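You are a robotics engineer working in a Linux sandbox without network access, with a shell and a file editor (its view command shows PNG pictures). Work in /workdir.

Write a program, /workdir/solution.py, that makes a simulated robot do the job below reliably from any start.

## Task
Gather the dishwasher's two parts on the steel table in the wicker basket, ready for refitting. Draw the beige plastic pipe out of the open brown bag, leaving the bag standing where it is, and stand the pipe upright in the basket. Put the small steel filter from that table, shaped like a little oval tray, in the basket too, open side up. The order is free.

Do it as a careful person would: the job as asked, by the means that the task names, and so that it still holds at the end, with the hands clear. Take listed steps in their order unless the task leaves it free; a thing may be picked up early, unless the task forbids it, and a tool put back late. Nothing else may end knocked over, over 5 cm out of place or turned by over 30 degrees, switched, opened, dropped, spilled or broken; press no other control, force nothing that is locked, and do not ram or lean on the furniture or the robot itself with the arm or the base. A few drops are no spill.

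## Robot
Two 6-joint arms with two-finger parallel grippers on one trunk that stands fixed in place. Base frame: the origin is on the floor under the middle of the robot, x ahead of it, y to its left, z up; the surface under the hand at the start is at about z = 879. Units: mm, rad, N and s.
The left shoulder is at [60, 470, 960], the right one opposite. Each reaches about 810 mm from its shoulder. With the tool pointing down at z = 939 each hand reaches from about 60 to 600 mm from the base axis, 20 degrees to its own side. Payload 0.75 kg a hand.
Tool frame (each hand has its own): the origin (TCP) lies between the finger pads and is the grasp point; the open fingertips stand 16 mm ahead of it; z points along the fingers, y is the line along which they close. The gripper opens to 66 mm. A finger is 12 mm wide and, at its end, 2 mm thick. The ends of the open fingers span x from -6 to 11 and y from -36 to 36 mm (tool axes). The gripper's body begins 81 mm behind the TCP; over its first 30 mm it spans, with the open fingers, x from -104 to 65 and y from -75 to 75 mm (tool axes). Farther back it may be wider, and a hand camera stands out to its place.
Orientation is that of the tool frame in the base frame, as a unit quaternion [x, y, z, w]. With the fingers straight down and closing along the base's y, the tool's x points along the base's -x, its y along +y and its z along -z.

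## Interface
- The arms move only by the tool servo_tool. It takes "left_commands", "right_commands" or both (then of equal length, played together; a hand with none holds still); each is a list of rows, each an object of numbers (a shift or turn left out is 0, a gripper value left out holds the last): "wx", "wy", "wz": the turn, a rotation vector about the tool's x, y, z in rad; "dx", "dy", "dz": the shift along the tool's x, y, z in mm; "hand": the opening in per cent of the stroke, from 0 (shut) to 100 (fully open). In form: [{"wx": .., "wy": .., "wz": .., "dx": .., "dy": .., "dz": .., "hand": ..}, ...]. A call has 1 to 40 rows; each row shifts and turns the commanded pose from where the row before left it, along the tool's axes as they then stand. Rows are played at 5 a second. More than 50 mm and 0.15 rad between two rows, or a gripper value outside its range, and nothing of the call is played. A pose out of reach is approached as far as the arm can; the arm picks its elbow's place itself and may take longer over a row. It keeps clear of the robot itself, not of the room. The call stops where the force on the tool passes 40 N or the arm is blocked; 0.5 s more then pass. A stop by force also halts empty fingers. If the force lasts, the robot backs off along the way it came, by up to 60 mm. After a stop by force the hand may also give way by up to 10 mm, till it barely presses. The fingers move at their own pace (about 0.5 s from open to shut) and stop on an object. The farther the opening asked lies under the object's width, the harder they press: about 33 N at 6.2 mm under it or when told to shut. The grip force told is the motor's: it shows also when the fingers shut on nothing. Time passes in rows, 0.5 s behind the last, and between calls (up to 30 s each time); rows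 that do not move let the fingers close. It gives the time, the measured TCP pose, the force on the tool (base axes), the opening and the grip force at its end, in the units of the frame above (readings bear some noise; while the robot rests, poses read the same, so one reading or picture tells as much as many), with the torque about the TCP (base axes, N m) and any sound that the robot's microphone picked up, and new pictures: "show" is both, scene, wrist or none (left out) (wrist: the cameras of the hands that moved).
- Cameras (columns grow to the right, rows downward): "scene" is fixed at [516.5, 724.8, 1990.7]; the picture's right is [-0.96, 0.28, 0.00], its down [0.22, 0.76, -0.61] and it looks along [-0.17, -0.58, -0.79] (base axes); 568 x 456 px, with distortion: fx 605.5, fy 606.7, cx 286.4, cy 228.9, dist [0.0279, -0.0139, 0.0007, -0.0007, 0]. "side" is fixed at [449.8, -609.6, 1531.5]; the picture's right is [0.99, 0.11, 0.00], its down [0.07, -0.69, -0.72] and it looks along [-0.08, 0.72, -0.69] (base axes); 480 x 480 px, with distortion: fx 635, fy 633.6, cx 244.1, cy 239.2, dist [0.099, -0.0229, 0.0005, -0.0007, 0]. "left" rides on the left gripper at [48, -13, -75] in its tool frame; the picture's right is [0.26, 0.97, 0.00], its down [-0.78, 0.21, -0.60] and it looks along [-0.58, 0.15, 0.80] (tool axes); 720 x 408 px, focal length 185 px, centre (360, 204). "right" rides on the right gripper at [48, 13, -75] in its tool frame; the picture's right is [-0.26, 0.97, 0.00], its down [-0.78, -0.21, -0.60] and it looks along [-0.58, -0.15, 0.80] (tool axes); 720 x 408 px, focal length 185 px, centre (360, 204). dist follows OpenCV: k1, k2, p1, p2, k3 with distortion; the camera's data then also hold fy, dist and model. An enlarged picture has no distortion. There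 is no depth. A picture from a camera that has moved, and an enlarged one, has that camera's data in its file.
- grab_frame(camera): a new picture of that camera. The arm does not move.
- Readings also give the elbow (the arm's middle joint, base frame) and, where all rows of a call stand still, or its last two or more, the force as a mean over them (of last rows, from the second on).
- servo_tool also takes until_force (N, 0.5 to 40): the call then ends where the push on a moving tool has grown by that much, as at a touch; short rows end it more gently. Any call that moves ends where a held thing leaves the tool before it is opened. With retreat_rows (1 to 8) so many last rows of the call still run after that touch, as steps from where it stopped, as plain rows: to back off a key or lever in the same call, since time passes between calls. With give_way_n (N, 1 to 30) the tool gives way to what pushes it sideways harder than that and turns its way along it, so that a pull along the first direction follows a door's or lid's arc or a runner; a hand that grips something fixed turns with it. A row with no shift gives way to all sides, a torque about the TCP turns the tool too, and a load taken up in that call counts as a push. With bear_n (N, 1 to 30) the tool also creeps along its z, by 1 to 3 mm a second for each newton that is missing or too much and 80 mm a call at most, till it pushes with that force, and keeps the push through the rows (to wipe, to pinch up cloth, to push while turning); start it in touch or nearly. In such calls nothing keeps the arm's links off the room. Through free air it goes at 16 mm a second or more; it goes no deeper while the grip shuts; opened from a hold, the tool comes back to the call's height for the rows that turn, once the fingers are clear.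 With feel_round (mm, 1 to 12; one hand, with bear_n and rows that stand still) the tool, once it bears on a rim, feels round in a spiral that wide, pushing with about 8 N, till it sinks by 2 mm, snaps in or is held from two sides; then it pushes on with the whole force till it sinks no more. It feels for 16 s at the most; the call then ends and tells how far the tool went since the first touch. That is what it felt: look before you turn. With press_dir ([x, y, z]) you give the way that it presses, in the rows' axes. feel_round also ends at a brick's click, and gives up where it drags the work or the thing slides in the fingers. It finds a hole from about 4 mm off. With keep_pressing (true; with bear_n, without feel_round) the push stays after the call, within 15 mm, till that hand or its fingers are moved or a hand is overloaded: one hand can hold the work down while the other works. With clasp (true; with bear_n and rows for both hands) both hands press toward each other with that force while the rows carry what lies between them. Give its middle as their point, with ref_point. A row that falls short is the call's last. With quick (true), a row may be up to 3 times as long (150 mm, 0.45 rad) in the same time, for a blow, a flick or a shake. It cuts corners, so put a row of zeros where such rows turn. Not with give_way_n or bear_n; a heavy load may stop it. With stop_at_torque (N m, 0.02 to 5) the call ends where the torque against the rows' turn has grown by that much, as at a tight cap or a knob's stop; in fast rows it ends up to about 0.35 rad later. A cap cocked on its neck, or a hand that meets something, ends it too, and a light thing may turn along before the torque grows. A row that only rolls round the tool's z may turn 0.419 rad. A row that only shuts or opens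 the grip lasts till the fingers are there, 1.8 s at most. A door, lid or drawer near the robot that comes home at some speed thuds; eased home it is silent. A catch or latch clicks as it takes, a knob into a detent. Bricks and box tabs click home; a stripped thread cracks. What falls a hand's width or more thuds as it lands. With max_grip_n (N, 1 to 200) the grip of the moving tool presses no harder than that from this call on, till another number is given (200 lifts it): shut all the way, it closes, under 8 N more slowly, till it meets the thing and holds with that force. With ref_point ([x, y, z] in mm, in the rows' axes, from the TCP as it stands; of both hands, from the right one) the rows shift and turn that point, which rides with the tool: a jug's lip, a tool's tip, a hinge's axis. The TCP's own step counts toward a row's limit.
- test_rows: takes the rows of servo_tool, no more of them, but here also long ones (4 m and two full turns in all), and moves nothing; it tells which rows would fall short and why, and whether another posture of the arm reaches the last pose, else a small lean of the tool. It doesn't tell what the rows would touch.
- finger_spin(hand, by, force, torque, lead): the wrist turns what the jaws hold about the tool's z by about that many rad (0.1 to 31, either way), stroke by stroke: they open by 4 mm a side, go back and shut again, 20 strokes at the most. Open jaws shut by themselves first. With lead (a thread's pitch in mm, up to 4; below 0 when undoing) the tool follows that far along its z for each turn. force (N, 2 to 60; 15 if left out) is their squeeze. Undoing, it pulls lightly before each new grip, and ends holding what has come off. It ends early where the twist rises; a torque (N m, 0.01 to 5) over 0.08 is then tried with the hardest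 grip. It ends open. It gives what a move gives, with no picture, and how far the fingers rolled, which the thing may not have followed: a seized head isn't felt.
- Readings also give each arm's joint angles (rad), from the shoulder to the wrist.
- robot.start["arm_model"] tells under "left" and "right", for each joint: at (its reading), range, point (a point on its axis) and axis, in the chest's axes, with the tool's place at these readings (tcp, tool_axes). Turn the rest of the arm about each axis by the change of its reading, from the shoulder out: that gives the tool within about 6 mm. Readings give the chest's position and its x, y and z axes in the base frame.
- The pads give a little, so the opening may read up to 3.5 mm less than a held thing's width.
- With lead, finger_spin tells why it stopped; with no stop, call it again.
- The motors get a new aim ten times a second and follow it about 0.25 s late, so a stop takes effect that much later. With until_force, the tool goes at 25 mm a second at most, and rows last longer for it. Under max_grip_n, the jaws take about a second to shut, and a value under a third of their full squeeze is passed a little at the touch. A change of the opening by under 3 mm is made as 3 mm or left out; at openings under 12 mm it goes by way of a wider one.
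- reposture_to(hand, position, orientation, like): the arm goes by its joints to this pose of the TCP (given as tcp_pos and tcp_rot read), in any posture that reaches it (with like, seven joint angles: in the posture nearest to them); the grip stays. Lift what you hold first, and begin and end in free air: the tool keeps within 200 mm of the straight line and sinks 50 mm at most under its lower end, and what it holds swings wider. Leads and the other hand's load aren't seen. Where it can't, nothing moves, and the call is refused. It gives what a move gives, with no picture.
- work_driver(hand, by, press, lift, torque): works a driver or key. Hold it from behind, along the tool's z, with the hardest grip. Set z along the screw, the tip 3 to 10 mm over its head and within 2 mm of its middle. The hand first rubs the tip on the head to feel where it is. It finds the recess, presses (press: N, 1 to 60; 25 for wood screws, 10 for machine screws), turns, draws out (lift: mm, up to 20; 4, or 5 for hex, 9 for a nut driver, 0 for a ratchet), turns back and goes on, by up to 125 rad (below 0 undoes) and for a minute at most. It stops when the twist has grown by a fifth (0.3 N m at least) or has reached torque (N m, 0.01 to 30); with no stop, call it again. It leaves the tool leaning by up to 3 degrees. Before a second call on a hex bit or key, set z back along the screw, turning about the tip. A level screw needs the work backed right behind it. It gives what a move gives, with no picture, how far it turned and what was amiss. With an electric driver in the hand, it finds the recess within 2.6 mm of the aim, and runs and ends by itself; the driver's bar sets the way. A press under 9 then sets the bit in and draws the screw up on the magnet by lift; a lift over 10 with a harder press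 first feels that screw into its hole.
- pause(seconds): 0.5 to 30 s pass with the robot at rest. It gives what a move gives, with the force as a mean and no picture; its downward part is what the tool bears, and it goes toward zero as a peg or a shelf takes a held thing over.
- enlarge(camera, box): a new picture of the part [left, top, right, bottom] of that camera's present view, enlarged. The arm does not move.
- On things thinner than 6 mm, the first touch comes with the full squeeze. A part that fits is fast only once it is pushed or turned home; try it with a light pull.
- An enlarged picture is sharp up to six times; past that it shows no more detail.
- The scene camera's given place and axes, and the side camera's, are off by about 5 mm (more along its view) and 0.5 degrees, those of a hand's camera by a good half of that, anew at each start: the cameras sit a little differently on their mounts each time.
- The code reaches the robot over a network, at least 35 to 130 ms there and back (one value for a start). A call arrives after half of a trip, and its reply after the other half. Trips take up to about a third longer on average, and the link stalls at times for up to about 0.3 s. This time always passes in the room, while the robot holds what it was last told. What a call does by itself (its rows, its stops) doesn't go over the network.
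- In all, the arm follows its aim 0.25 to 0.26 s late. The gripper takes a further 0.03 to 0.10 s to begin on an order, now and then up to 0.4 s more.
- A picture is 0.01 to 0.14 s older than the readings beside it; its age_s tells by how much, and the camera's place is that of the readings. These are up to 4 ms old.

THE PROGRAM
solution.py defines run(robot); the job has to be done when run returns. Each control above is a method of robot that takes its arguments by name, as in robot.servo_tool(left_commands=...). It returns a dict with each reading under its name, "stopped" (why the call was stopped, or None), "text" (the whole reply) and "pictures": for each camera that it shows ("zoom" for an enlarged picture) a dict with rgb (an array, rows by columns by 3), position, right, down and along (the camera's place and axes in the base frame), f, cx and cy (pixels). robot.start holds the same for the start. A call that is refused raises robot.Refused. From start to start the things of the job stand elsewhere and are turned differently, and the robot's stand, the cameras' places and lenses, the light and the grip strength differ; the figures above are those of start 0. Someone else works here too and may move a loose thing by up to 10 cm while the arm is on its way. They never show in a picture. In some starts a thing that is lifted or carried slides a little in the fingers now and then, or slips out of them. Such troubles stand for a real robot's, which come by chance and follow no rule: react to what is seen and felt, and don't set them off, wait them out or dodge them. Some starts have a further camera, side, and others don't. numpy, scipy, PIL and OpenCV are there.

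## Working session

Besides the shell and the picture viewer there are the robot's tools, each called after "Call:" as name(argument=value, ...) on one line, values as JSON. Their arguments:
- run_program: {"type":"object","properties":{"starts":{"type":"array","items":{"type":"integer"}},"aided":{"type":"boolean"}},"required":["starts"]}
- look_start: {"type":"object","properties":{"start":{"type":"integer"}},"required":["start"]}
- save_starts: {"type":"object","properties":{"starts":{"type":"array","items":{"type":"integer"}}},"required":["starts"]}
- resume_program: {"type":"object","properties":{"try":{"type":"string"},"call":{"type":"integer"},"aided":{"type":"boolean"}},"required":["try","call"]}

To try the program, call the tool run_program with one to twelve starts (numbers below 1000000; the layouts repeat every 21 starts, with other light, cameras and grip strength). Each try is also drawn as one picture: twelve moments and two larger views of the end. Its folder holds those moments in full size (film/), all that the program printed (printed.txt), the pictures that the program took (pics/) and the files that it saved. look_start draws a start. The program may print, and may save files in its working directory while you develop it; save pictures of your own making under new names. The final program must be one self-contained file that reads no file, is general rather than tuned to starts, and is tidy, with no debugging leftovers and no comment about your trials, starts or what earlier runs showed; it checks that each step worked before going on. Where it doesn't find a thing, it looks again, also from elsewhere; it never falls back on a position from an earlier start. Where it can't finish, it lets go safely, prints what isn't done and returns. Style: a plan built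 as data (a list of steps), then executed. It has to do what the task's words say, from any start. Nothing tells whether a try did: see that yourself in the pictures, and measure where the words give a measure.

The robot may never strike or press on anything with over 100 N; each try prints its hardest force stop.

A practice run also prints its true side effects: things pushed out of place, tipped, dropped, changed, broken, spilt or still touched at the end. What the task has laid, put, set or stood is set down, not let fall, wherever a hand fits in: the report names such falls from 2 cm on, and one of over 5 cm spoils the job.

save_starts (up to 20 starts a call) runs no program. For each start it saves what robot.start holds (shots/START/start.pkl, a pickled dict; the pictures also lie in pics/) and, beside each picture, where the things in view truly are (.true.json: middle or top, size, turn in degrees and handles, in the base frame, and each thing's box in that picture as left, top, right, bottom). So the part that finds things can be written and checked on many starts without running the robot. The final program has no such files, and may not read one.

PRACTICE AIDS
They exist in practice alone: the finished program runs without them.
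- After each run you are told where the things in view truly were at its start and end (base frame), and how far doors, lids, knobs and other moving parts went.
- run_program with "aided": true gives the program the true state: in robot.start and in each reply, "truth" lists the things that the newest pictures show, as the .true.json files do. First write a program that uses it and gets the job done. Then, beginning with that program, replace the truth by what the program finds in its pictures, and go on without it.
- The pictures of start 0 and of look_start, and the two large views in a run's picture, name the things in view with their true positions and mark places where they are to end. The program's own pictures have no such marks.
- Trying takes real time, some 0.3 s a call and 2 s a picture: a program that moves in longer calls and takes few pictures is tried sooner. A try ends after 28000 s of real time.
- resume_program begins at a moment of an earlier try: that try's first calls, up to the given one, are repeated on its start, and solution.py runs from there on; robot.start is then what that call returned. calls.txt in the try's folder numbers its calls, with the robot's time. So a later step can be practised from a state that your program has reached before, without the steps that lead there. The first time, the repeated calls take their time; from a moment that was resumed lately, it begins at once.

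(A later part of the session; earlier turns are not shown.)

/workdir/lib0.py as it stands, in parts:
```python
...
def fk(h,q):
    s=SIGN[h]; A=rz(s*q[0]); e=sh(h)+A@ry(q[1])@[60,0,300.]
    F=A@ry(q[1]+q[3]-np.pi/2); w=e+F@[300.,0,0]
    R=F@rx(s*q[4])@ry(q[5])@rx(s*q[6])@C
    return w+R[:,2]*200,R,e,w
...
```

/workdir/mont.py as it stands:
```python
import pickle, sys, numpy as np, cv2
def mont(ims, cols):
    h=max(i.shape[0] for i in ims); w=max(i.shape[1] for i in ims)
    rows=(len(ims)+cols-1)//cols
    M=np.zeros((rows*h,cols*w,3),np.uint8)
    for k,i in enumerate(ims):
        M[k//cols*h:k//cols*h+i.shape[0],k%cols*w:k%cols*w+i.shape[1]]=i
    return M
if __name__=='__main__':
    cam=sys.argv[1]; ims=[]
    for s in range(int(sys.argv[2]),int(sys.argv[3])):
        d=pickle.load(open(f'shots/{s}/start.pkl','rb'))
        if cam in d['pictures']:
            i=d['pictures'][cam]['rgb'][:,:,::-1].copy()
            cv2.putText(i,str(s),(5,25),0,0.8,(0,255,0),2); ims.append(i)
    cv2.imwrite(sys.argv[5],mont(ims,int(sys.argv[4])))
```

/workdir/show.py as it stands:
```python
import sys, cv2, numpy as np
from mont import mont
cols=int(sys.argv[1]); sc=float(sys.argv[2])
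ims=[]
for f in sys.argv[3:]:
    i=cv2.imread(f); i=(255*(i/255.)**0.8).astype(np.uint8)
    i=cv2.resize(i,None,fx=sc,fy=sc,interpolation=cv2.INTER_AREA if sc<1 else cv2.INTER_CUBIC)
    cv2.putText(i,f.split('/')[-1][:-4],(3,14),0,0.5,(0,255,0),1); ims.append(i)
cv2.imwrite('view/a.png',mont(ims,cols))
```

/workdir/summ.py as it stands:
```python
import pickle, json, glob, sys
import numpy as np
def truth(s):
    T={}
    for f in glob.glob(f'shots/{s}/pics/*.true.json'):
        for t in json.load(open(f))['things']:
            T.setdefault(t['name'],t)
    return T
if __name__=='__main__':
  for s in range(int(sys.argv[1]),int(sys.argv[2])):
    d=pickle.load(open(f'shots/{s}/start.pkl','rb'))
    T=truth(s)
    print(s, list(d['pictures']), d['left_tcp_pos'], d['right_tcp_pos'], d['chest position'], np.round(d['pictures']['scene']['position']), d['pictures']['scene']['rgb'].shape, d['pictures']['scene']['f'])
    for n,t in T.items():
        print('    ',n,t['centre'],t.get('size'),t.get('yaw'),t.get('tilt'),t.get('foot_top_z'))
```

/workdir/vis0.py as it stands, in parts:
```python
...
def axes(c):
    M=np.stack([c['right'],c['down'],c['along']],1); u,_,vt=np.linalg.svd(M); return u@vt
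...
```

View /workdir/view/a.png

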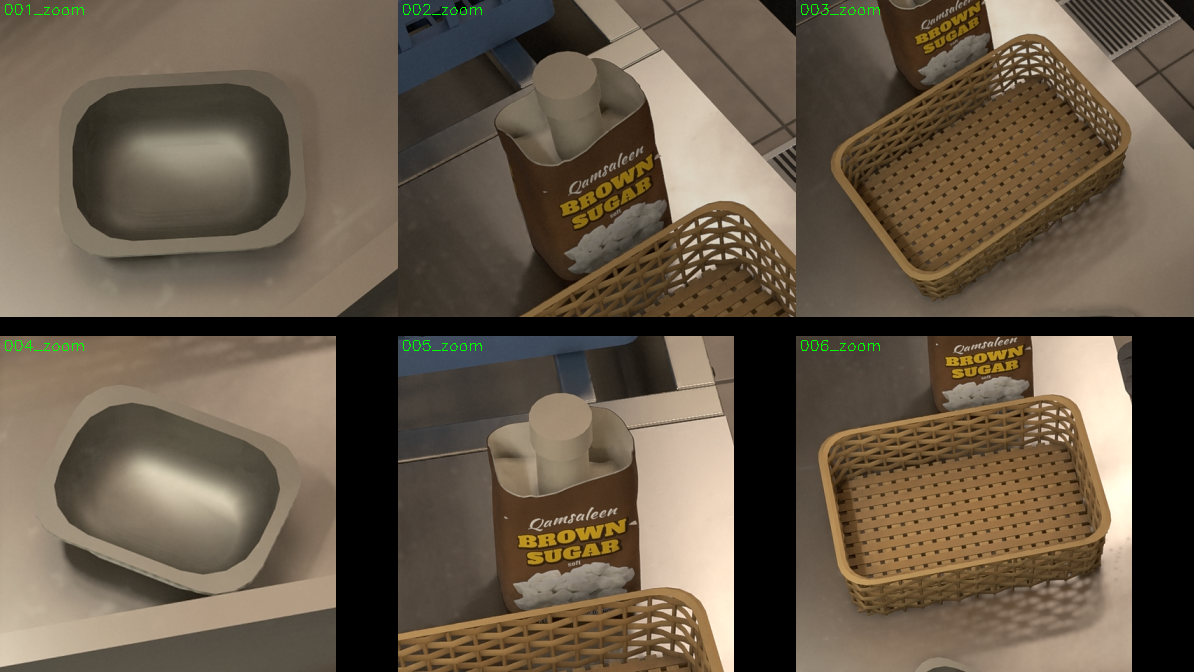

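```bash
mkdir -p /workdir/src && cd /workdir/src && cat > a_head.py <<'E'
"""Gather the dishwasher's filter and overflow pipe in the wicker basket.

The left hand pinches the filter by a wall and sets it down in the basket. The
right hand then takes the pipe by its cap, draws it straight out of the bag and
stands it beside the filter. Units: mm, rad, N; places are in the base frame.
"""
from dataclasses import dataclass, field, replace

import cv2
import numpy as np
from scipy.spatial.transform import Rotation

UP = np.array([0.0, 0.0, 1.0])
TABLE = 879.0


class Setback(Exception):
    """A step did not work as planned."""


# ---------------------------------------------------------------- helpers

def soft_min(*margins):
    """Smooth minimum of margins given in mm."""
    return -5.0 * np.logaddexp.reduce(-np.array(np.broadcast_arrays(*margins)) / 5.0)


def maximise(score, centre, spread, tries=120, rounds=10):
    """Cross-entropy search for the row of parameters with the highest score."""
    rng = np.random.default_rng(0)
    best, top = np.array(centre, float), -np.inf
    mean, cov = best, np.diag(np.square(spread))
    for _ in range(rounds):
        rows = np.vstack([best, rng.multivariate_normal(mean, cov, tries, method="svd")])
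        values = score(rows)
        order = np.argsort(-values)[:tries // 6]
        best, top = rows[order[0]], values[order[0]]
        step = rows[order] - mean
        cov = 0.25 * cov + 0.75 * step.T @ step / len(step)
        mean = rows[order].mean(0)
    return best, top


def turn(axes, *angles):
    """Rotation matrices for successive turns about the named moving axes."""
    angles = np.stack(np.broadcast_arrays(*angles), -1)
    matrices = Rotation.from_euler(axes, angles.reshape(-1, len(axes))).as_matrix()
    return matrices.reshape(angles.shape[:-1] + (3, 3))


def vector(x, y, z):
    return np.stack(np.broadcast_arrays(x, y, z), -1).astype(float)


@dataclass
class Pose:
    """A place and an orientation, or a batch of them."""
    pos: np.ndarray
    rot: np.ndarray

    def __matmul__(self, other):
        return Pose(self.pos + (self.rot @ other.pos[..., None])[..., 0], self.rot @ other.rot)

    def inverse(self):
        back = np.swapaxes(self.rot, -1, -2)
        return Pose(-(back @ self.pos[..., None])[..., 0], back)

    def carry(self, points):
        """Points given in this frame, in the frame that the pose is given in."""
        return points @ np.swapaxes(self.rot, -1, -2) + self.pos[..., None, :]

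    def moved(self, shift):
        return Pose(self.pos + shift, self.rot)

    @property
    def yaw(self):
        return np.arctan2(self.rot[..., 1, 0], self.rot[..., 0, 0])

    @property
    def tilt(self):
        return np.arccos(np.clip(self.rot[..., 2, 2], -1, 1))


def upright(x, y, z, yaw=0.0):
    return Pose(vector(x, y, z), turn("Z", yaw))


E
cat > b_kin.py <<'E'
# ---------------------------------------------------------------- kinematics

SIDE = {"left": -1.0, "right": 1.0}
SHOULDER = {hand: np.array([60.0, -470.0 * side, 960.0]) for hand, side in SIDE.items()}
UPPER_ARM = np.array([60.0, 0.0, 300.0])
FOREARM, HAND_LENGTH, FULL_REACH = 300.0, 200.0, 604.0
JOINT_LOW = np.array([-3.05, -1.81, 0.04, -3.05, -1.83, -3.05])
JOINT_HIGH = np.array([3.05, 1.22, 3.10, 3.05, 2.19, 3.05])
LEVEL_TOOL = turn("Y", np.pi / 2)


def aim(heading, pitch, roll=0.0):
    """Tool orientation: pitch 0 is level, pi/2 is down; roll pi puts the camera on top."""
    return turn("ZYX", heading, pitch, roll) @ LEVEL_TOOL


def bearing(hand, pos):
    """Direction from the shoulder to a place."""
    out = pos - SHOULDER[hand]
    return np.arctan2(out[..., 1], out[..., 0])


def forward(hand, q):
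    """Tool pose and elbow for the six joint angles."""
    side = SIDE[hand]
    waist, shoulder, elbow, twist, bend, roll = np.moveaxis(q, -1, 0)
    joint = SHOULDER[hand] + turn("ZY", side * waist, shoulder) @ UPPER_ARM
    forearm = turn("ZY", side * waist, shoulder + elbow - np.pi / 2)
    rot = forearm @ turn("XYX", side * twist, bend, side * roll) @ LEVEL_TOOL
    return Pose(joint + FOREARM * forearm[..., 0] + HAND_LENGTH * rot[..., 2], rot), joint


def inverse(hand, tool):
    """Joint angles (elbow up, wrist bent forward) and the reach left to spare."""
    side, upper = SIDE[hand], np.linalg.norm(UPPER_ARM)
    wrist = tool.pos - HAND_LENGTH * tool.rot[..., 2]
    waist = bearing(hand, wrist)
    out = wrist - SHOULDER[hand]
    reach, rise = np.linalg.norm(out, axis=-1), np.arctan2(out[..., 2], np.hypot(out[..., 0], out[..., 1]))
    span = np.clip(reach, 60.0, FULL_REACH + 1)
    above = np.arccos((upper**2 + span**2 - FOREARM**2) / (2 * upper * span))
    below = np.arccos((FOREARM**2 + span**2 - upper**2) / (2 * FOREARM * span))
    shoulder = np.arctan2(UPPER_ARM[2], UPPER_ARM[0]) - rise - above
    m = np.swapaxes(turn("ZY", waist, below - rise), -1, -2) @ tool.rot @ LEVEL_TOOL.T
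    q = [side * waist, shoulder, below - rise - shoulder + np.pi / 2,
         side * np.arctan2(m[..., 1, 0], -m[..., 2, 0]), np.arccos(np.clip(m[..., 0, 0], -1, 1)),
         side * np.arctan2(m[..., 0, 1], m[..., 0, 2])]
    return np.stack(q, -1), FULL_REACH - reach


def ease(hand, tool):
    """Margin, scaled like a clearance, from full stretch, joint limits and a straight wrist."""
    q, spare = inverse(hand, tool)
    to_limit = np.minimum(q - JOINT_LOW, JOINT_HIGH - q).min(-1)
    return soft_min(12 + 2.5 * spare, 100 * to_limit, 90 * (q[..., 4] - 0.12))


E
cat > c_room.py <<'E'
# ---------------------------------------------------------------- the things and the room

@dataclass(frozen=True)
class Shape:
    """An upright prism with rounded corners, with its origin in the middle of its top."""
    name: str
    length: float
    width: float
    corner: float
    height: float
    wall: float = 0.0

    def outline(self, count, inset=0.0, depth=0.0):
        """Points round the shape and the directions of the outline at them."""
        radius = self.corner - inset
        angle = (np.arange(96) + 0.5) * np.pi / 48
        ring = np.c_[np.cos(angle), np.sin(angle)]
        ring = ring * radius + np.sign(ring) * [self.length / 2 - self.corner, self.width / 2 - self.corner]
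        ring = np.vstack([ring, ring[:1]])
        run = np.r_[0, np.cumsum(np.linalg.norm(np.diff(ring, axis=0), axis=1))]
        stations = (np.arange(count) + 0.5) * run[-1] / count
        here, ahead = (vector(np.interp(stations + lead, run, ring[:, 0]),
                              np.interp(stations + lead, run, ring[:, 1]), -depth) for lead in (0, 0.1))
        return here, (ahead - here) / 0.1

    def across(self, local):
        """Signed distance from the outline, seen from above."""
        x = np.abs(local[..., 0]) - (self.length / 2 - self.corner)
        y = np.abs(local[..., 1]) - (self.width / 2 - self.corner)
        return np.hypot(np.maximum(x, 0), np.maximum(y, 0)) + np.minimum(np.maximum(x, y), 0) - self.corner

    def distance(self, pose, points):
        local = (points - pose.pos) @ pose.rot
        across = self.across(local)
        if self.wall:
            across = np.maximum(across, -self.wall - across)
        up = np.maximum(local[..., 2], -self.height - local[..., 2])
        return np.hypot(np.maximum(across, 0), np.maximum(up, 0)) + np.minimum(np.maximum(across, up), 0)


BASKET = Shape("basket", 238.0, 168.0, 31.0, 65.0, wall=11.0)
FILTER = Shape("filter", 92.0, 67.0, 24.0, 32.0)
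PAN = Shape("pan", 325.0, 176.0, 20.0, 100.0)
BAG = Shape("bag", 91.0, 64.0, 10.0, 138.0)
PIPE = Shape("pipe", 40.0, 40.0, 20.0, 172.0)
HOOD = Shape("hood", 800.0, 800.0, 1.0, 600.0)
RACK = Shape("rack", 600.0, 600.0, 1.0, 90.0)
BASKET_FLOOR, BAG_FLOOR, HOOD_EDGE = 7.0, 3.0, 1295.0


def dishwasher(bag):
    """Keep-out zones for the raised hood and its rack, which lie to the right of the bag."""
    side = min(-195.0, bag.pos[1] - 45)
    return [(HOOD, upright(280 + HOOD.length / 2, side - HOOD.width / 2, HOOD_EDGE + HOOD.height)),
            (RACK, upright(320 + RACK.length / 2, side - 70 - RACK.width / 2, TABLE + RACK.height))]


def box_edges(xs, ys, zs, step=11.0):
    """Points along the edges of a box."""
    lines = [np.linspace(*ends, int((ends[1] - ends[0]) / step) + 2) for ends in (xs, ys, zs)]
    grid = np.stack(np.meshgrid(*lines), -1).reshape(-1, 3)
    return grid[sum(np.isin(grid[:, i], ends) for i, ends in enumerate((xs, ys, zs))) >= 2]


def hand_parts(hand, opening):
    """The gripper in its tool frame, as convex sets of points: two fingers, then the body."""
    z = np.linspace(16, -80, 11)
    half, inner, outer = (np.interp(-z, [-16, 15, 42, 58, 80], size) for size in
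                          ([6, 16, 26, 27, 21], [0, 2, 4, 6, 6], [2, 13, 25, 27, 28]))
    fingers = [np.vstack([vector(edge * half, side * (opening / 2 + face), z)
                          for edge in (-1, 1) for face in (inner, outer)]) for side in (-1, 1)]
    lens = 13 * SIDE[hand]
    return fingers + [box_edges((-20, 20), (-76, 76), (-100, -72)),
                      box_edges((-114, -62), (-22, 22), (-140, -98)),
                      box_edges((39, 61), (lens - 11, lens + 11), (-87, -65)),
                      box_edges((-34, 30), (-30, 30), (-230, -100), step=25.0)]


def clearance(hand, tool, opening, obstacles, load=np.zeros((0, 3))):
    """Least distance from the gripper, its load and the forearm to the obstacles."""
    points = tool.carry(np.vstack(hand_parts(hand, opening) + [load]))
    elbow, wrist = forward(hand, inverse(hand, tool)[0])[1], tool.pos - HAND_LENGTH * tool.rot[..., 2]
    forearm = elbow[..., None, :] + np.linspace(0, 1, 6)[:, None] * (wrist - elbow)[..., None, :]
    return np.min([np.minimum(shape.distance(pose, points).min(-1), shape.distance(pose, forearm).min(-1) - 35)
                   for shape, pose in obstacles], axis=0)


E
cat > d_plan.py <<'E'
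# ---------------------------------------------------------------- choosing grips and places

PINCH_DEPTH, PINCH_OPENING, RELEASE_OPENING = 8.0, 33.0, 22.0
CAP_DEPTH, FULL_OPENING = 11.0, 66.0
DRAW_OUT, STAND_OFF = BAG.height + 17.0, 65.0


def in_basket(basket, shape, x, y, yaw=0.0):
    """Pose of a thing that stands on the basket's floor at x, y from its middle."""
    return Pose(basket.pos + vector(x, y, BASKET_FLOOR + shape.height - BASKET.height) @ basket.rot.T, turn("Z", yaw))


def wall_gap(basket, points):
    return -BASKET.wall - BASKET.across((points - basket.pos) @ basket.rot)


def filter_grip(quarter, side, pitch):
    """Tool pose in the filter's frame: heading along a wall, with that wall between the fingers."""
    across = (FILTER.length if quarter % 2 else FILTER.width) / 2 - 1.5
    heading = quarter * np.pi / 2
    return Pose(turn("Z", heading) @ [0.0, side * across, -PINCH_DEPTH], aim(heading, pitch))


def filter_placement(basket, grip, x, y, swing, lean):
    """Pose of the held filter on the basket's floor, leaning a little if that helps the reach."""
    spot = in_basket(basket, FILTER, x, y)
    heading = bearing("left", spot.pos) + swing
    closing = np.arctan2(-grip.rot[..., 0, 1], grip.rot[..., 1, 1])
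    rot = turn("ZYZ", heading, -lean, -closing)
    return Pose(spot.pos + UP * (np.abs(np.sin(lean)) * 38)[..., None], rot)


def placement_margin(basket, grip, obstacles, x, y, swing, lean):
    """How safely the filter goes down there, and how much room it leaves for the pipe."""
    pose = filter_placement(basket, grip, x, y, swing, lean)
    tool = pose @ grip
    spots = in_basket(basket, PIPE, *np.mgrid[-80:81:16, -45:46:15].reshape(2, -1)).pos
    good = np.minimum(wall_gap(basket, spots) - PIPE.corner, 2 * (785 - np.linalg.norm(spots - SHOULDER["right"], axis=1)))
    room = np.minimum(good, FILTER.across(pose.inverse().carry(spots * [1, 1, 0] + UP * TABLE)) - PIPE.corner).max(-1)
    return soft_min(ease("left", tool), clearance("left", tool, RELEASE_OPENING, obstacles), room,
                    wall_gap(basket, pose.carry(FILTER.outline(16)[0])).min(-1)) - 8 * (lean / 0.25)**2


def plan_filter_grip(seen, basket, obstacles):
    """The wall and pitch that suit both taking the filter and putting it in the basket."""
    obstacles, options = obstacles + [(BASKET, basket)], []
    for quarter in range(4):
        swing = (seen.yaw + quarter * np.pi / 2 - bearing("left", seen.pos) + np.pi) % (2 * np.pi) - np.pi
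        for side in (-1, 1) if abs(swing) < 2.0 else ():
            def score(rows):
                grip = filter_grip(quarter, side, rows[:, 0])
                tool = seen @ grip
                take = soft_min(ease("left", tool), clearance("left", tool, PINCH_OPENING, obstacles) - 4,
                                100 * (rows[:, 0] - 0.55))
                return (soft_min(take, placement_margin(basket, grip, obstacles, *rows[:, 1:].T), 24)
                        - 3 * (rows[:, 0] - 1.35)**2 - 4 * (quarter % 2) - swing**2)
            row, value = maximise(score, [1.15, 0, 0, 0, 0], [0.25, 30, 15, 0.4, 0.1], tries=72)
            options.append((value, filter_grip(quarter, side, row[0]), (quarter, side, row)))
    return max(options, key=lambda option: option[0])


def plan_filter_place(grip, basket, obstacles):
    """Pose in which to set the held filter down."""
    obstacles = obstacles + [(BASKET, basket)]
    row, value = maximise(lambda rows: placement_margin(basket, grip, obstacles, *rows.T),
                          [0, 0, 0, 0], [35, 18, 0.5, 0.1])
    return value, filter_placement(basket, grip, *row), row


def pipe_tool(cap, swing, pitch):
    """Tool pose that holds an upright pipe by its cap from the side, with the camera on top."""
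    return Pose(cap - UP * CAP_DEPTH, aim(bearing("right", cap) + swing, pitch, np.pi))


def backed_off(tool):
    return tool.moved(-STAND_OFF * tool.rot[..., 2] + 15 * UP)


def pipe_margin(tool, rise, obstacles):
    """How safely the hand gets to this pose from the side and rises from it."""
    poses = (tool, backed_off(tool), tool.moved(rise * UP))
    return soft_min(*(ease("right", pose) for pose in poses), 10 + 100 * inverse("right", tool)[0][..., 5],
                    *(clearance("right", pose, FULL_OPENING, obstacles) for pose in poses))


def standing_margin(basket, tray, obstacles, x, y, swing, pitch):
    cap = in_basket(basket, PIPE, x, y).pos
    free = np.minimum(wall_gap(basket, cap), FILTER.across((cap - tray.pos) @ tray.rot) - 3) - PIPE.corner
    return soft_min(free, pipe_margin(pipe_tool(cap, swing, pitch), BASKET.height + 25, obstacles))


def plan_pipe(cap, basket, tray, obstacles):
    """Swing and pitch at the bag, and the pipe's spot and the swing at the basket."""
    obstacles = obstacles + [(BASKET, basket)]

    def score(rows):
        swing, pitch = rows[:, :2].T
        take = pipe_margin(pipe_tool(cap, swing, pitch), DRAW_OUT, obstacles)
        return (soft_min(take, standing_margin(basket, tray, obstacles, *rows[:, 2:].T, pitch), 30)
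                - 4 * (pitch - 0.5)**2 - 2 * swing**2 - 2 * rows[:, 4]**2)
    return max((maximise(score, [-0.3, 0.3, x, 0, -0.3], [0.2, 0.15, 15, 25, 0.2], tries=72) for x in (-70, 70)),
               key=lambda option: option[1])


E
cd .. && cat > t_plan.py <<'E'
import time,sys
exec(''.join(open(f'src/{n}.py').read() for n in ('a_head','b_kin','c_room','d_plan')))
from summ import truth
import lib0
np.set_printoptions(precision=2,suppress=True,linewidth=200)
q=np.array([.5,.3,1.,.4,.8,2.]);
for h in SIDE:
    T,e=forward(h,q); p,R,e0,w=lib0.fk(h,np.insert(q,2,0)); print(abs(T.pos-p).max(),abs(T.rot-R).max(),inverse(h,T))
def world(s):
    T={}
    for k in (s,s+21,*[x for x in list(range(1000,1020))+list(range(500000,500020)) if x%21==s]):
        try: T={**truth(k),**T}
        except Exception: pass
    g=lambda n:upright(*T[n]['centre'][:2],T[n]['foot_top_z'][1],np.radians(T[n]['yaw']))
    return {k:g(n) for k,n in dict(pipe='dishwasher overflow pipe',basket='bread basket',filter='dishwasher filter',bag='bag of sugar',pan='long steel pan').items() if n in T}
if __name__=='__main__':
  for s in range(21):
    W=world(s); t=time.time()
    obs=[(PAN,W['pan']),(BAG,W['bag']),(PIPE,W['pipe'])]
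    v,grip,info=plan_filter_grip(W['filter'],W['basket'],obs)
    v2,pose,row=plan_filter_place(grip,W['basket'],obs); t1=time.time()
    tray=Pose(pose.pos,turn('Z',pose.yaw))
    r,v3=plan_pipe(W['pipe'].pos,W['basket'],tray,[(BAG,W['bag'])]+dishwasher(W['bag']))
    tool=pipe_tool(W['pipe'].pos,*r[:2]); t2=pipe_tool(in_basket(W['basket'],PIPE,*r[2:4]).pos,r[4],r[1])
    print(s,'%.1f'%v,info[:2],info[2][:1],'place %.1f'%v2,row,'| pipe %.1f'%v3,r,'q',inverse('right',tool)[0][3:],inverse('right',t2)[0][3:],'t %.1f %.1f'%(t1-t,time.time()-t1))
E
python t_plan.py
```

```text
1.1368683772161603e-13 3.3306690738754696e-16 (array([0.5, 0.3, 1. , 0.4, 0.8, 2. ]), np.float64(46.194146221690175))
1.1368683772161603e-13 3.3306690738754696e-16 (array([0.5, 0.3, 1. , 0.4, 0.8, 2. ]), np.float64(46.194146221690175))
0 19.3 (0, -1) [1.54] place 23.3 [-43.01   0.01  -0.86   0.05] | pipe -0.5 [ 0.05  0.25 66.08  8.24  0.25] q [2.93 0.36 0.18] [2.14 0.44 0.85] t 0.9 0.9
1 9.4 (1, 1) [1.47] place 16.4 [-34.21  -6.62  -0.39   0.09] | pipe -7.0 [  0.1    0.3  -89.61  45.8    0.14] q [2.6  0.3  0.47] [1.93 0.2  1.14] t 1.1 0.9Traceback (most recent call last):
  File "/workdir/t_plan.py", line 19, in <module>
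    obs=[(PAN,W['pan']),(BAG,W['bag']),(PIPE,W['pipe'])]
                             ~^^^^^^^
KeyError: 'bag'
```

```bash
cd /workdir && sed -i 's/10 + 100 \* inverse("right", tool)\[0\]\[..., 5\]/-100 * inverse("right", tool)[0][..., 3]/' src/d_plan.py && sed -i "s/W=world(s); t=time.time()/W=world(s); W['bag']=W['pipe'].moved(-37*UP); t=time.time()/" t_plan.py && python t_plan.py
```

```text
1.1368683772161603e-13 3.3306690738754696e-16 (array([0.5, 0.3, 1. , 0.4, 0.8, 2. ]), np.float64(46.194146221690175))
1.1368683772161603e-13 3.3306690738754696e-16 (array([0.5, 0.3, 1. , 0.4, 0.8, 2. ]), np.float64(46.194146221690175))
0 19.3 (0, -1) [1.54] place 23.3 [-43.01   0.01  -0.86   0.05] | pipe 12.7 [-0.81  0.32 52.18  7.57 -0.4 ] q [-1.44  1.1  -1.17] [-1.68  0.56 -1.23] t 0.9 1.0
1 9.4 (1, 1) [1.47] place 16.4 [-34.21  -6.62  -0.39   0.09] | pipe 12.5 [-0.78  0.33 58.9  24.11 -0.42] q [-1.45  1.04 -1.21] [-1.17  0.58 -1.84] t 1.1 0.9
2 -4.1 (0, -1) [0.68] place 10.3 [-28.    -0.29   0.14  -0.23] | pipe 10.5 [-0.35  0.26 60.21 24.51 -0.37] q [-1.42  0.47 -1.61] [-1.37  0.49 -1.66] t 0.8 0.6
3 11.9 (3, -1) [1.17] place 18.8 [23.25  0.02 -0.47  0.06] | pipe 12.7 [ -0.6    0.32 -64.35  24.93  -0.35] q [-1.36  0.79 -1.54] [-1.09  0.51 -1.95] t 0.5 0.6
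4 14.3 (2, -1) [1.15] place 17.8 [11.06  0.05 -0.04  0.04] | pipe 11.2 [ -0.84   0.33 -65.57 -29.53  -0.58] q [-1.35  1.08 -1.4 ] [-1.29  0.76 -1.65] t 0.7 0.6
5 18.7 (0, -1) [1.25] place 21.1 [-37.67  -0.29  -0.14   0.02] | pipe 12.2 [-0.92  0.33 56.05 22.37 -0.37] q [-1.36  1.19 -1.25] [-1.11  0.52 -1.91] t 0.7 0.7Traceback (most recent call last):
  File "/workdir/t_plan.py", line 19, in <module>
    obs=[(PAN,W['pan']),(BAG,W['bag']),(PIPE,W['pipe'])]
              ~^^^^^^^
KeyError: 'pan'
```

```bash
cd /workdir && python - <<'E'
s=open('t_plan.py').read()
s=s.replace("    return {k:g(n)","    T.setdefault('long steel pan',dict(centre=[550,{6:468,9:468,17:418,19:468}.get(s,418)],foot_top_z=[0,979],yaw=0))\n    return {k:g(n)")
s=s.replace("    print(s,'%.1f'%v","""    ob=[(BAG,W['bag'])]+dishwasher(W['bag'])+[(BASKET,W['basket'])]
    print('      ',[np.array([clearance('right',p,66,[o]) for o in ob]+[ease('right',p)]).round().astype(int).tolist() for p in (tool,backed_off(tool),tool.moved(DRAW_OUT*UP),t2,backed_off(t2),t2.moved(90*UP))])
    print(s,'%.1f'%v""")
open('t_plan.py','w').write(s)
E
python t_plan.py
```

```text
1.1368683772161603e-13 3.3306690738754696e-16 (array([0.5, 0.3, 1. , 0.4, 0.8, 2. ]), np.float64(46.194146221690175))
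1.1368683772161603e-13 3.3306690738754696e-16 (array([0.5, 0.3, 1. , 0.4, 0.8, 2. ]), np.float64(46.194146221690175))
       [[15, 134, 87, 66, 88], [51, 134, 121, 109, 92], [133, 27, 189, 188, 94], [55, 145, 181, 49, 39], [91, 162, 184, 120, 47], [123, 110, 214, 123, 42]]
0 19.3 (0, -1) [1.54] place 23.3 [-43.01   0.01  -0.86   0.05] | pipe 12.7 [-0.81  0.32 52.18  7.57 -0.4 ] q [-1.44  1.1  -1.17] [-1.68  0.56 -1.23] t 0.9 0.9
       [[15, 117, 88, 91, 83], [52, 133, 119, 132, 94], [133, 28, 185, 198, 93], [71, 125, 163, 34, 41], [77, 97, 205, 62, 45], [98, 93, 180, 119, 47]]
1 9.4 (1, 1) [1.47] place 16.4 [-34.21  -6.62  -0.39   0.09] | pipe 12.5 [-0.78  0.33 58.9  24.11 -0.42] q [-1.45  1.04 -1.21] [-1.17  0.58 -1.84] t 1.1 0.7
       [[13, 106, 105, 72, 31], [49, 78, 103, 112, 36], [122, 24, 155, 184, 23], [83, 122, 153, 67, 34], [117, 98, 189, 124, 38], [135, 89, 182, 126, 44]]
2 -4.1 (0, -1) [0.68] place 10.3 [-28.    -0.29   0.14  -0.23] | pipe 10.5 [-0.35  0.26 60.21 24.51 -0.37] q [-1.42  0.47 -1.61] [-1.37  0.49 -1.66] t 0.7 0.6
       [[15, 101, 118, 71, 58], [51, 85, 144, 106, 68], [133, 35, 199, 189, 51], [97, 136, 166, 42, 34], [132, 104, 210, 111, 37], [151, 110, 171, 120, 32]]
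3 11.9 (3, -1) [1.17] place 18.8 [23.25  0.02 -0.47  0.06] | pipe 12.7 [ -0.6    0.32 -64.35  24.93  -0.35] q [-1.36  0.79 -1.54] [-1.09  0.51 -1.95] t 0.5 0.6
       [[15, 105, 126, 88, 72], [52, 105, 157, 127, 83], [132, 30, 222, 198, 75], [28, 121, 175, 80, 55], [66, 106, 212, 128, 65], [97, 86, 202, 139, 59]]
4 14.3 (2, -1) [1.15] place 17.8 [11.06  0.05 -0.04  0.04] | pipe 11.2 [ -0.84   0.33 -65.57 -29.53  -0.58] q [-1.35  1.08 -1.4 ] [-1.29  0.76 -1.65] t 0.7 0.6
       [[15, 110, 95, 138, 89], [52, 121, 131, 178, 85], [132, 30, 198, 248, 86], [91, 130, 169, 65, 36], [94, 101, 210, 128, 39], [118, 100, 181, 131, 43]]
5 18.7 (0, -1) [1.25] place 21.1 [-37.67  -0.29  -0.14   0.02] | pipe 12.2 [-0.92  0.33 56.05 22.37 -0.37] q [-1.36  1.19 -1.25] [-1.11  0.52 -1.91] t 0.7 0.6
       [[15, 98, 97, 39, 67], [52, 89, 134, 93, 79], [131, 29, 200, 180, 65], [83, 119, 171, 55, 41], [118, 99, 201, 122, 47], [142, 83, 198, 126, 53]]
6 4.7 (2, 1) [0.95] place 7.2 [-4.31 17.34  0.42  0.09] | pipe 10.8 [ -0.84   0.33  69.11 -33.93  -0.43] q [-1.34  1.07 -1.44] [-1.25  0.58 -1.74] t 0.7 0.6
       [[7, 126, 90, 65, 17], [42, 85, 78, 100, 26], [98, 42, 124, 165, 16], [66, 129, 126, 54, 31], [105, 103, 153, 114, 39], [124, 104, 163, 105, 32]]
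7 0.1 (0, -1) [0.99] place 3.7 [-12.02   3.42  -0.09   0.19] | pipe 4.7 [-0.21  0.11 66.1  28.44 -0.34] q [-1.95  0.31 -1.14] [-1.82  0.47 -1.24] t 0.7 0.6
       [[15, 111, 118, 79, 75], [51, 122, 143, 126, 87], [133, 31, 208, 192, 87], [27, 114, 189, 65, 35], [64, 115, 177, 128, 41], [92, 71, 215, 130, 41]]
8 16.8 (0, -1) [1.36] place 19.7 [-16.97  -0.08  -0.26   0.06] | pipe 11.9 [-0.73  0.32 65.61 14.4  -0.38] q [-1.46  0.96 -1.29] [-1.53  0.51 -1.43] t 0.7 0.6
       [[15, 100, 127, 83, 62], [51, 89, 151, 119, 72], [133, 31, 213, 194, 64], [78, 121, 185, 71, 39], [111, 109, 207, 128, 44], [132, 85, 217, 133, 49]]
9 16.6 (0, -1) [1.28] place 19.2 [10.08 -0.03 -0.6   0.06] | pipe 12.5 [ -0.64   0.32 -65.36 -30.17  -0.41] q [-1.37  0.83 -1.5 ] [-1.31  0.55 -1.68] t 0.7 0.6
       [[8, 93, 94, 94, 34], [43, 85, 87, 139, 41], [103, 37, 170, 209, 34], [21, 157, 105, 64, 17], [42, 105, 149, 116, 22], [62, 133, 109, 113, 15]]
10 -0.5 (2, -1) [1.01] place 0.0 [ -0.72 -18.33  -0.32   0.06] | pipe 3.7 [-0.32  0.14 76.26 -2.95 -0.23] q [-2.02  0.5  -1.  ] [-1.46  0.31 -1.64] t 0.7 0.6
       [[15, 105, 96, 24, 84], [52, 110, 134, 81, 85], [132, 28, 201, 178, 85], [52, 118, 150, 65, 38], [89, 130, 151, 128, 46], [119, 72, 182, 131, 42]]
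11 14.7 (2, -1) [1.31] place 20.2 [37.65  0.11  0.04  0.08] | pipe 12.0 [ -0.93   0.33 -58.57 -11.12  -0.39] q [-1.35  1.19 -1.29] [-1.64  0.54 -1.28] t 0.5 0.6
       [[15, 106, 146, 100, 54], [52, 110, 154, 145, 64], [132, 30, 223, 222, 68], [39, 137, 179, 57, 36], [61, 111, 221, 128, 40], [80, 109, 188, 127, 41]]
12 18.8 (0, -1) [1.3] place 21.6 [38.2   0.49 -0.61  0.01] | pipe 13.4 [ -0.55   0.33 -55.58 -18.21  -0.37] q [-1.5   0.72 -1.37] [-1.12  0.53 -1.91] t 0.7 0.6
       [[15, 105, 105, 27, 69], [53, 102, 147, 78, 76], [132, 33, 217, 180, 68], [37, 115, 151, 28, 39], [59, 85, 175, 66, 44], [67, 82, 176, 118, 51]]
13 14.3 (0, 1) [1.26] place 15.1 [36.91 14.33  0.83 -0.09] | pipe 11.4 [ -1.02   0.34 -60.12  19.61  -0.4 ] q [-1.29  1.28 -1.38] [-1.16  0.56 -1.85] t 0.7 0.6
       [[15, 91, 100, 23, 73], [52, 86, 143, 74, 82], [130, 33, 212, 177, 76], [55, 123, 150, 36, 38], [74, 86, 194, 61, 41], [94, 103, 155, 119, 37]]
14 -2.4 (2, -1) [1.1] place 0.3 [ 30.38 -19.6   -0.67   0.03] | pipe 12.4 [ -0.91   0.32 -57.66  -9.51  -0.38] q [-1.35  1.16 -1.37] [-1.13  0.54 -1.9 ] t 0.7 0.6
       [[15, 99, 112, 56, 67], [52, 90, 143, 98, 80], [132, 30, 208, 185, 65], [72, 110, 180, 71, 37], [106, 100, 179, 128, 43], [129, 69, 222, 134, 46]]
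15 17.5 (0, -1) [1.21] place 19.9 [18.83  0.1  -0.16  0.03] | pipe 12.4 [ -0.75   0.33 -62.5  -27.94  -0.4 ] q [-1.35  0.96 -1.47] [-1.39  0.53 -1.59] t 0.5 0.6
       [[15, 110, 119, 78, 76], [51, 119, 144, 123, 88], [133, 32, 209, 192, 87], [48, 122, 202, 55, 36], [84, 124, 197, 126, 43], [117, 83, 233, 125, 43]]
16 15.9 (0, -1) [1.41] place 20.6 [-38.44   0.07  -0.52   0.12] | pipe 13.1 [-0.74  0.32 55.3  16.19 -0.39] q [-1.45  0.97 -1.3 ] [-1.5   0.52 -1.46] t 0.5 0.6
       [[15, 108, 130, 93, 73], [52, 109, 162, 135, 83], [134, 32, 226, 206, 76], [38, 119, 175, 74, 42], [65, 100, 204, 129, 47], [88, 83, 201, 136, 53]]
17 16.9 (2, -1) [1.16] place 18.6 [13.25  0.09 -0.29  0.03] | pipe 11.7 [ -0.87   0.34 -65.08 -29.45  -0.43] q [-1.33  1.11 -1.4 ] [-1.23  0.59 -1.76] t 0.7 0.6
       [[15, 115, 108, 93, 58], [52, 131, 124, 134, 69], [132, 29, 192, 208, 68], [44, 130, 165, 27, 38], [46, 100, 208, 64, 41], [71, 100, 177, 117, 40]]
18 14.0 (0, 1) [1.21] place 18.8 [42.35 -0.17 -0.63 -0.21] | pipe 13.0 [ -0.55   0.33 -48.9   -1.69  -0.38] q [-1.58  0.76 -1.23] [-1.12  0.54 -1.91] t 0.7 0.6
       [[15, 107, 123, 29, 70], [52, 105, 157, 88, 79], [132, 34, 223, 179, 70], [52, 112, 189, 67, 41], [89, 112, 180, 128, 48], [119, 69, 216, 132, 48]]
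19 18.2 (0, -1) [1.24] place 21.0 [-36.79  -0.07  -0.01   0.01] | pipe 12.3 [-0.92  0.33 57.25 15.8  -0.43] q [-1.32  1.17 -1.4 ] [-1.46  0.57 -1.48] t 0.5 0.6
       [[15, 107, 129, 49, 73], [52, 109, 161, 114, 84], [133, 31, 225, 184, 77], [51, 118, 191, 57, 35], [87, 108, 202, 125, 41], [118, 82, 225, 128, 46]]
20 13.8 (1, -1) [1.2] place 20.2 [27.05  0.13 -0.25  0.03] | pipe 12.1 [ -0.86   0.33 -63.12  25.92  -0.38] q [-1.34  1.1  -1.39] [-1.32  0.51 -1.67] t 0.5 0.6
```

```bash
cd /workdir && cat > t2.py <<'E'
from t_plan import *
for s in (2,14,10,7,6):
    W=world(s); W['bag']=W['pipe'].moved(-37*UP)
    obs=[(PAN,W['pan']),(BAG,W['bag']),(PIPE,W['pipe']),(BASKET,W['basket'])]
    seen=W['filter']; print('layout',s,seen.pos,np.degrees(seen.yaw),W['pan'].pos,W['basket'].pos,np.degrees(W['basket'].yaw))
    for quarter in range(4):
        swing=(seen.yaw + quarter * np.pi / 2 - bearing("left", seen.pos) + np.pi) % (2 * np.pi) - np.pi
        if abs(swing)>2: continue
        for side in (-1,1):
            out=[]
            for p in (0.7,0.85,1.0,1.15,1.3,1.45):
                g=filter_grip(quarter,side,p); t=seen@g
                v,pose,row=plan_filter_place(g,W['basket'],obs[:3])
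                out.append('%4d %3d %3d |%3d'%(ease('left',t),clearance('left',t,33,obs[:1]),clearance('left',t,33,obs[3:]),v))
            print('  ',quarter,'%2d'%side,'%5.2f'%swing,'   '.join(out))
E
python t2.py
```

```text
1.1368683772161603e-13 3.3306690738754696e-16 (array([0.5, 0.3, 1. , 0.4, 0.8, 2. ]), np.float64(46.194146221690175))
1.1368683772161603e-13 3.3306690738754696e-16 (array([0.5, 0.3, 1. , 0.4, 0.8, 2. ]), np.float64(46.194146221690175))
layout 2 [674. 256. 911.] -15.000000000000002 [550. 418. 979.] [599.  80. 944.] -158.0
   0 -1  0.07   15   8   1 | 10     36  10  -1 | 14     44  13  -2 | 16     31  17  -2 | 16    -16  20  -4 | 11    -90  23  -5 |  3
   0  1  0.07   10 -44  46 |  7     34 -35  44 |  9     46 -26  42 |  9     35 -18  40 |  6     -4 -11  38 |  4    -79  -7  37 |  2
   1 -1  1.64 -290  34  -4 | 11   -282  32  -5 | 15   -275  31  -3 | 16   -268  31   2 | 16   -261  33   9 | 11   -255  34  20 |  7
   1  1  1.64  -79  42  -5 | -1    -70  42  -5 |  3    -62  40  -5 |  4    -53  40  -2 |  3    -46  38   5 |  3    -39  30  18 |  1
   3 -1 -1.50  -21 -39  55 | 11    -20 -43  56 | 15    -20 -35  57 | 16    -22 -28  57 | 16    -25 -19  51 | 11    -29 -10  44 |  7
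   3  1 -1.50 -239 -20  48 | -1   -238 -12  49 |  3   -239  -2  50 |  4   -240   7  52 |  3   -243  10  50 |  3   -247  16  43 |  1
layout 14 [553. 151. 911.] 141.0 [500. 318. 979.] [565. -40. 944.] -180.0
   1 -1 -1.68   22 -44 110 |  6     29 -44 111 |  7     35 -37 108 |  5     39 -30 101 |  1     43 -23  93 | -2     46 -17  81 | -5
   1  1 -1.68 -148 -10  54 | -1   -138  -3  55 | -1   -129   4  54 |  0   -119  15  48 |  0   -111  26  42 | -4   -102  33  37 | -5
   2 -1 -0.11   -1 -11  57 |  7     20  -6  52 |  7     42   0  48 |  5     60  10  44 |  0     53  18  40 | -4     39  26  36 | -7
   2  1 -0.11    7 -44 101 |  3     24 -35  96 |  3     45 -26  91 |  0     59 -18  86 |  0     49 -11  80 | -4     35  -6  73 | -7
   3 -1  1.46  -75  25  -5 |  6    -75  26  -5 |  7    -77  28  -4 |  5    -80  32   0 |  1    -85  37   7 | -2    -91  37  19 | -5
   3  1  1.46   39  26  19 | -1     43  27  32 | -1     46  20  43 |  0     48  11  50 |  0     49   3  60 | -4     49  -2  68 | -5
layout 10 [461. 225. 911.] 156.0 [500. 418. 979.] [680.  88. 944.] -140.0
   1 -1 -1.44   76 -25 153 |  1     81 -17 149 |  1     85 -12 146 |  1     86  -6 142 | -1     87   2 137 | -7     87  12 132 |-14
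   1  1 -1.44   50  -6  74 | -2     54  12  72 | -2     57  23  70 | -2     60  30  66 | -4     61  38  63 | -9     61  48  58 |-18
   2 -1  0.13    9  28 127 |  0     11  31 128 |  0     28  35 130 |  0     47  41 124 | -2     66  47 104 |-10     79  52  84 |-19
   2  1  0.13    0 -27 153 | -2      3 -21 154 | -2     24 -18 155 | -3     44 -13 144 | -5     64  -9 123 |-10     80  -5 102 |-20
   3 -1  1.70   37 100  19 |  1     43 101  24 |  1     48 101  30 |  1     52  81  36 | -1     56  61  43 | -7     59  41  49 |-14
   3  1  1.70   63  64 107 | -2     71  65 109 | -2     76  66 111 | -2     81  62 115 | -4     85  47 119 | -9     87  32 124 |-18
layout 7 [549. 251. 911.] -27.0 [500. 418. 979.] [651.  57. 944.] -165.0
   0 -1 -0.05   -9   0  81 |  6     11   3  81 |  6     33   7  76 |  3     54  14  71 | -1     69  20  65 | -4     61  26  56 | -8
   0  1 -0.05    0 -44 128 |  0     14 -35 122 |  0     34 -26 116 | -1     55 -18 109 | -2     69 -11 102 | -6     60  -6  95 | -9
   1 -1  1.52   12  66  -3 |  5     17  70   2 |  5     21  72  10 |  0     23  68  19 |  0     24  51  27 | -4     24  34  36 | -6
   1  1  1.52   54  36  43 | -1     59  36  52 | -2     63  38  64 | -2     66  34  74 | -3     68  24  83 | -4     68  14  91 | -6
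   3 -1 -1.62   49 -39 135 |  5     54 -44 135 |  5     59 -36 128 |  0     63 -28 121 |  0     66 -21 113 | -4     68 -13 105 | -6
   3  1 -1.62   -6 -14  75 | -1      0  -7  76 | -2      5   0  72 | -2     11   7  66 | -3     16  15  59 | -4     20  25  52 | -6
layout 6 [564. 184. 911.] -140.0 [550. 468. 979.] [585.  -4. 944.] 171.0
   0 -1 -1.93  -44   2  95 |  8    -22  16  95 |  9      0  31  91 |  9     20  67  84 |  2     32  85  77 |  0     40  94  69 | -4
   0  1 -1.93 -177   9  53 |  5   -157  24  53 |  7   -135  38  51 |  6   -111  53  45 |  5    -87  67  40 |  3    -62  79  34 | -4
   1 -1 -0.36   17  74  40 |  9     27 102  40 |  9     44 121  37 |  8     62 130  31 |  1     59 141  25 | -2     48 152  20 | -4
   1  1 -0.36   32  32 105 |  4     41  55  99 |  5     55  64  94 |  3     55  73  88 |  4     45  84  81 |  3     29  95  74 | -2
   2 -1  1.21   25 168  -5 |  8     25 160  -5 |  9     23 148  -4 |  9     15 129   0 |  2     -1 108   6 |  0    -24  97  19 | -4
   2  1  1.21   52 140   7 |  5     54 134  18 |  7     55 127  28 |  6     54 120  37 |  5     52 112  46 |  3     49  96  55 | -4
```

```bash
cd /workdir && python show.py 3 0.9 shots/500016/pics/000_scene.png shots/500002/pics/000_side.png shots/1016/pics/000_scene.png shots/32/pics/000_scene.png shots/22/pics/000_side.png shots/500018/pics/000_scene.png
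```

```text
(no output)
```

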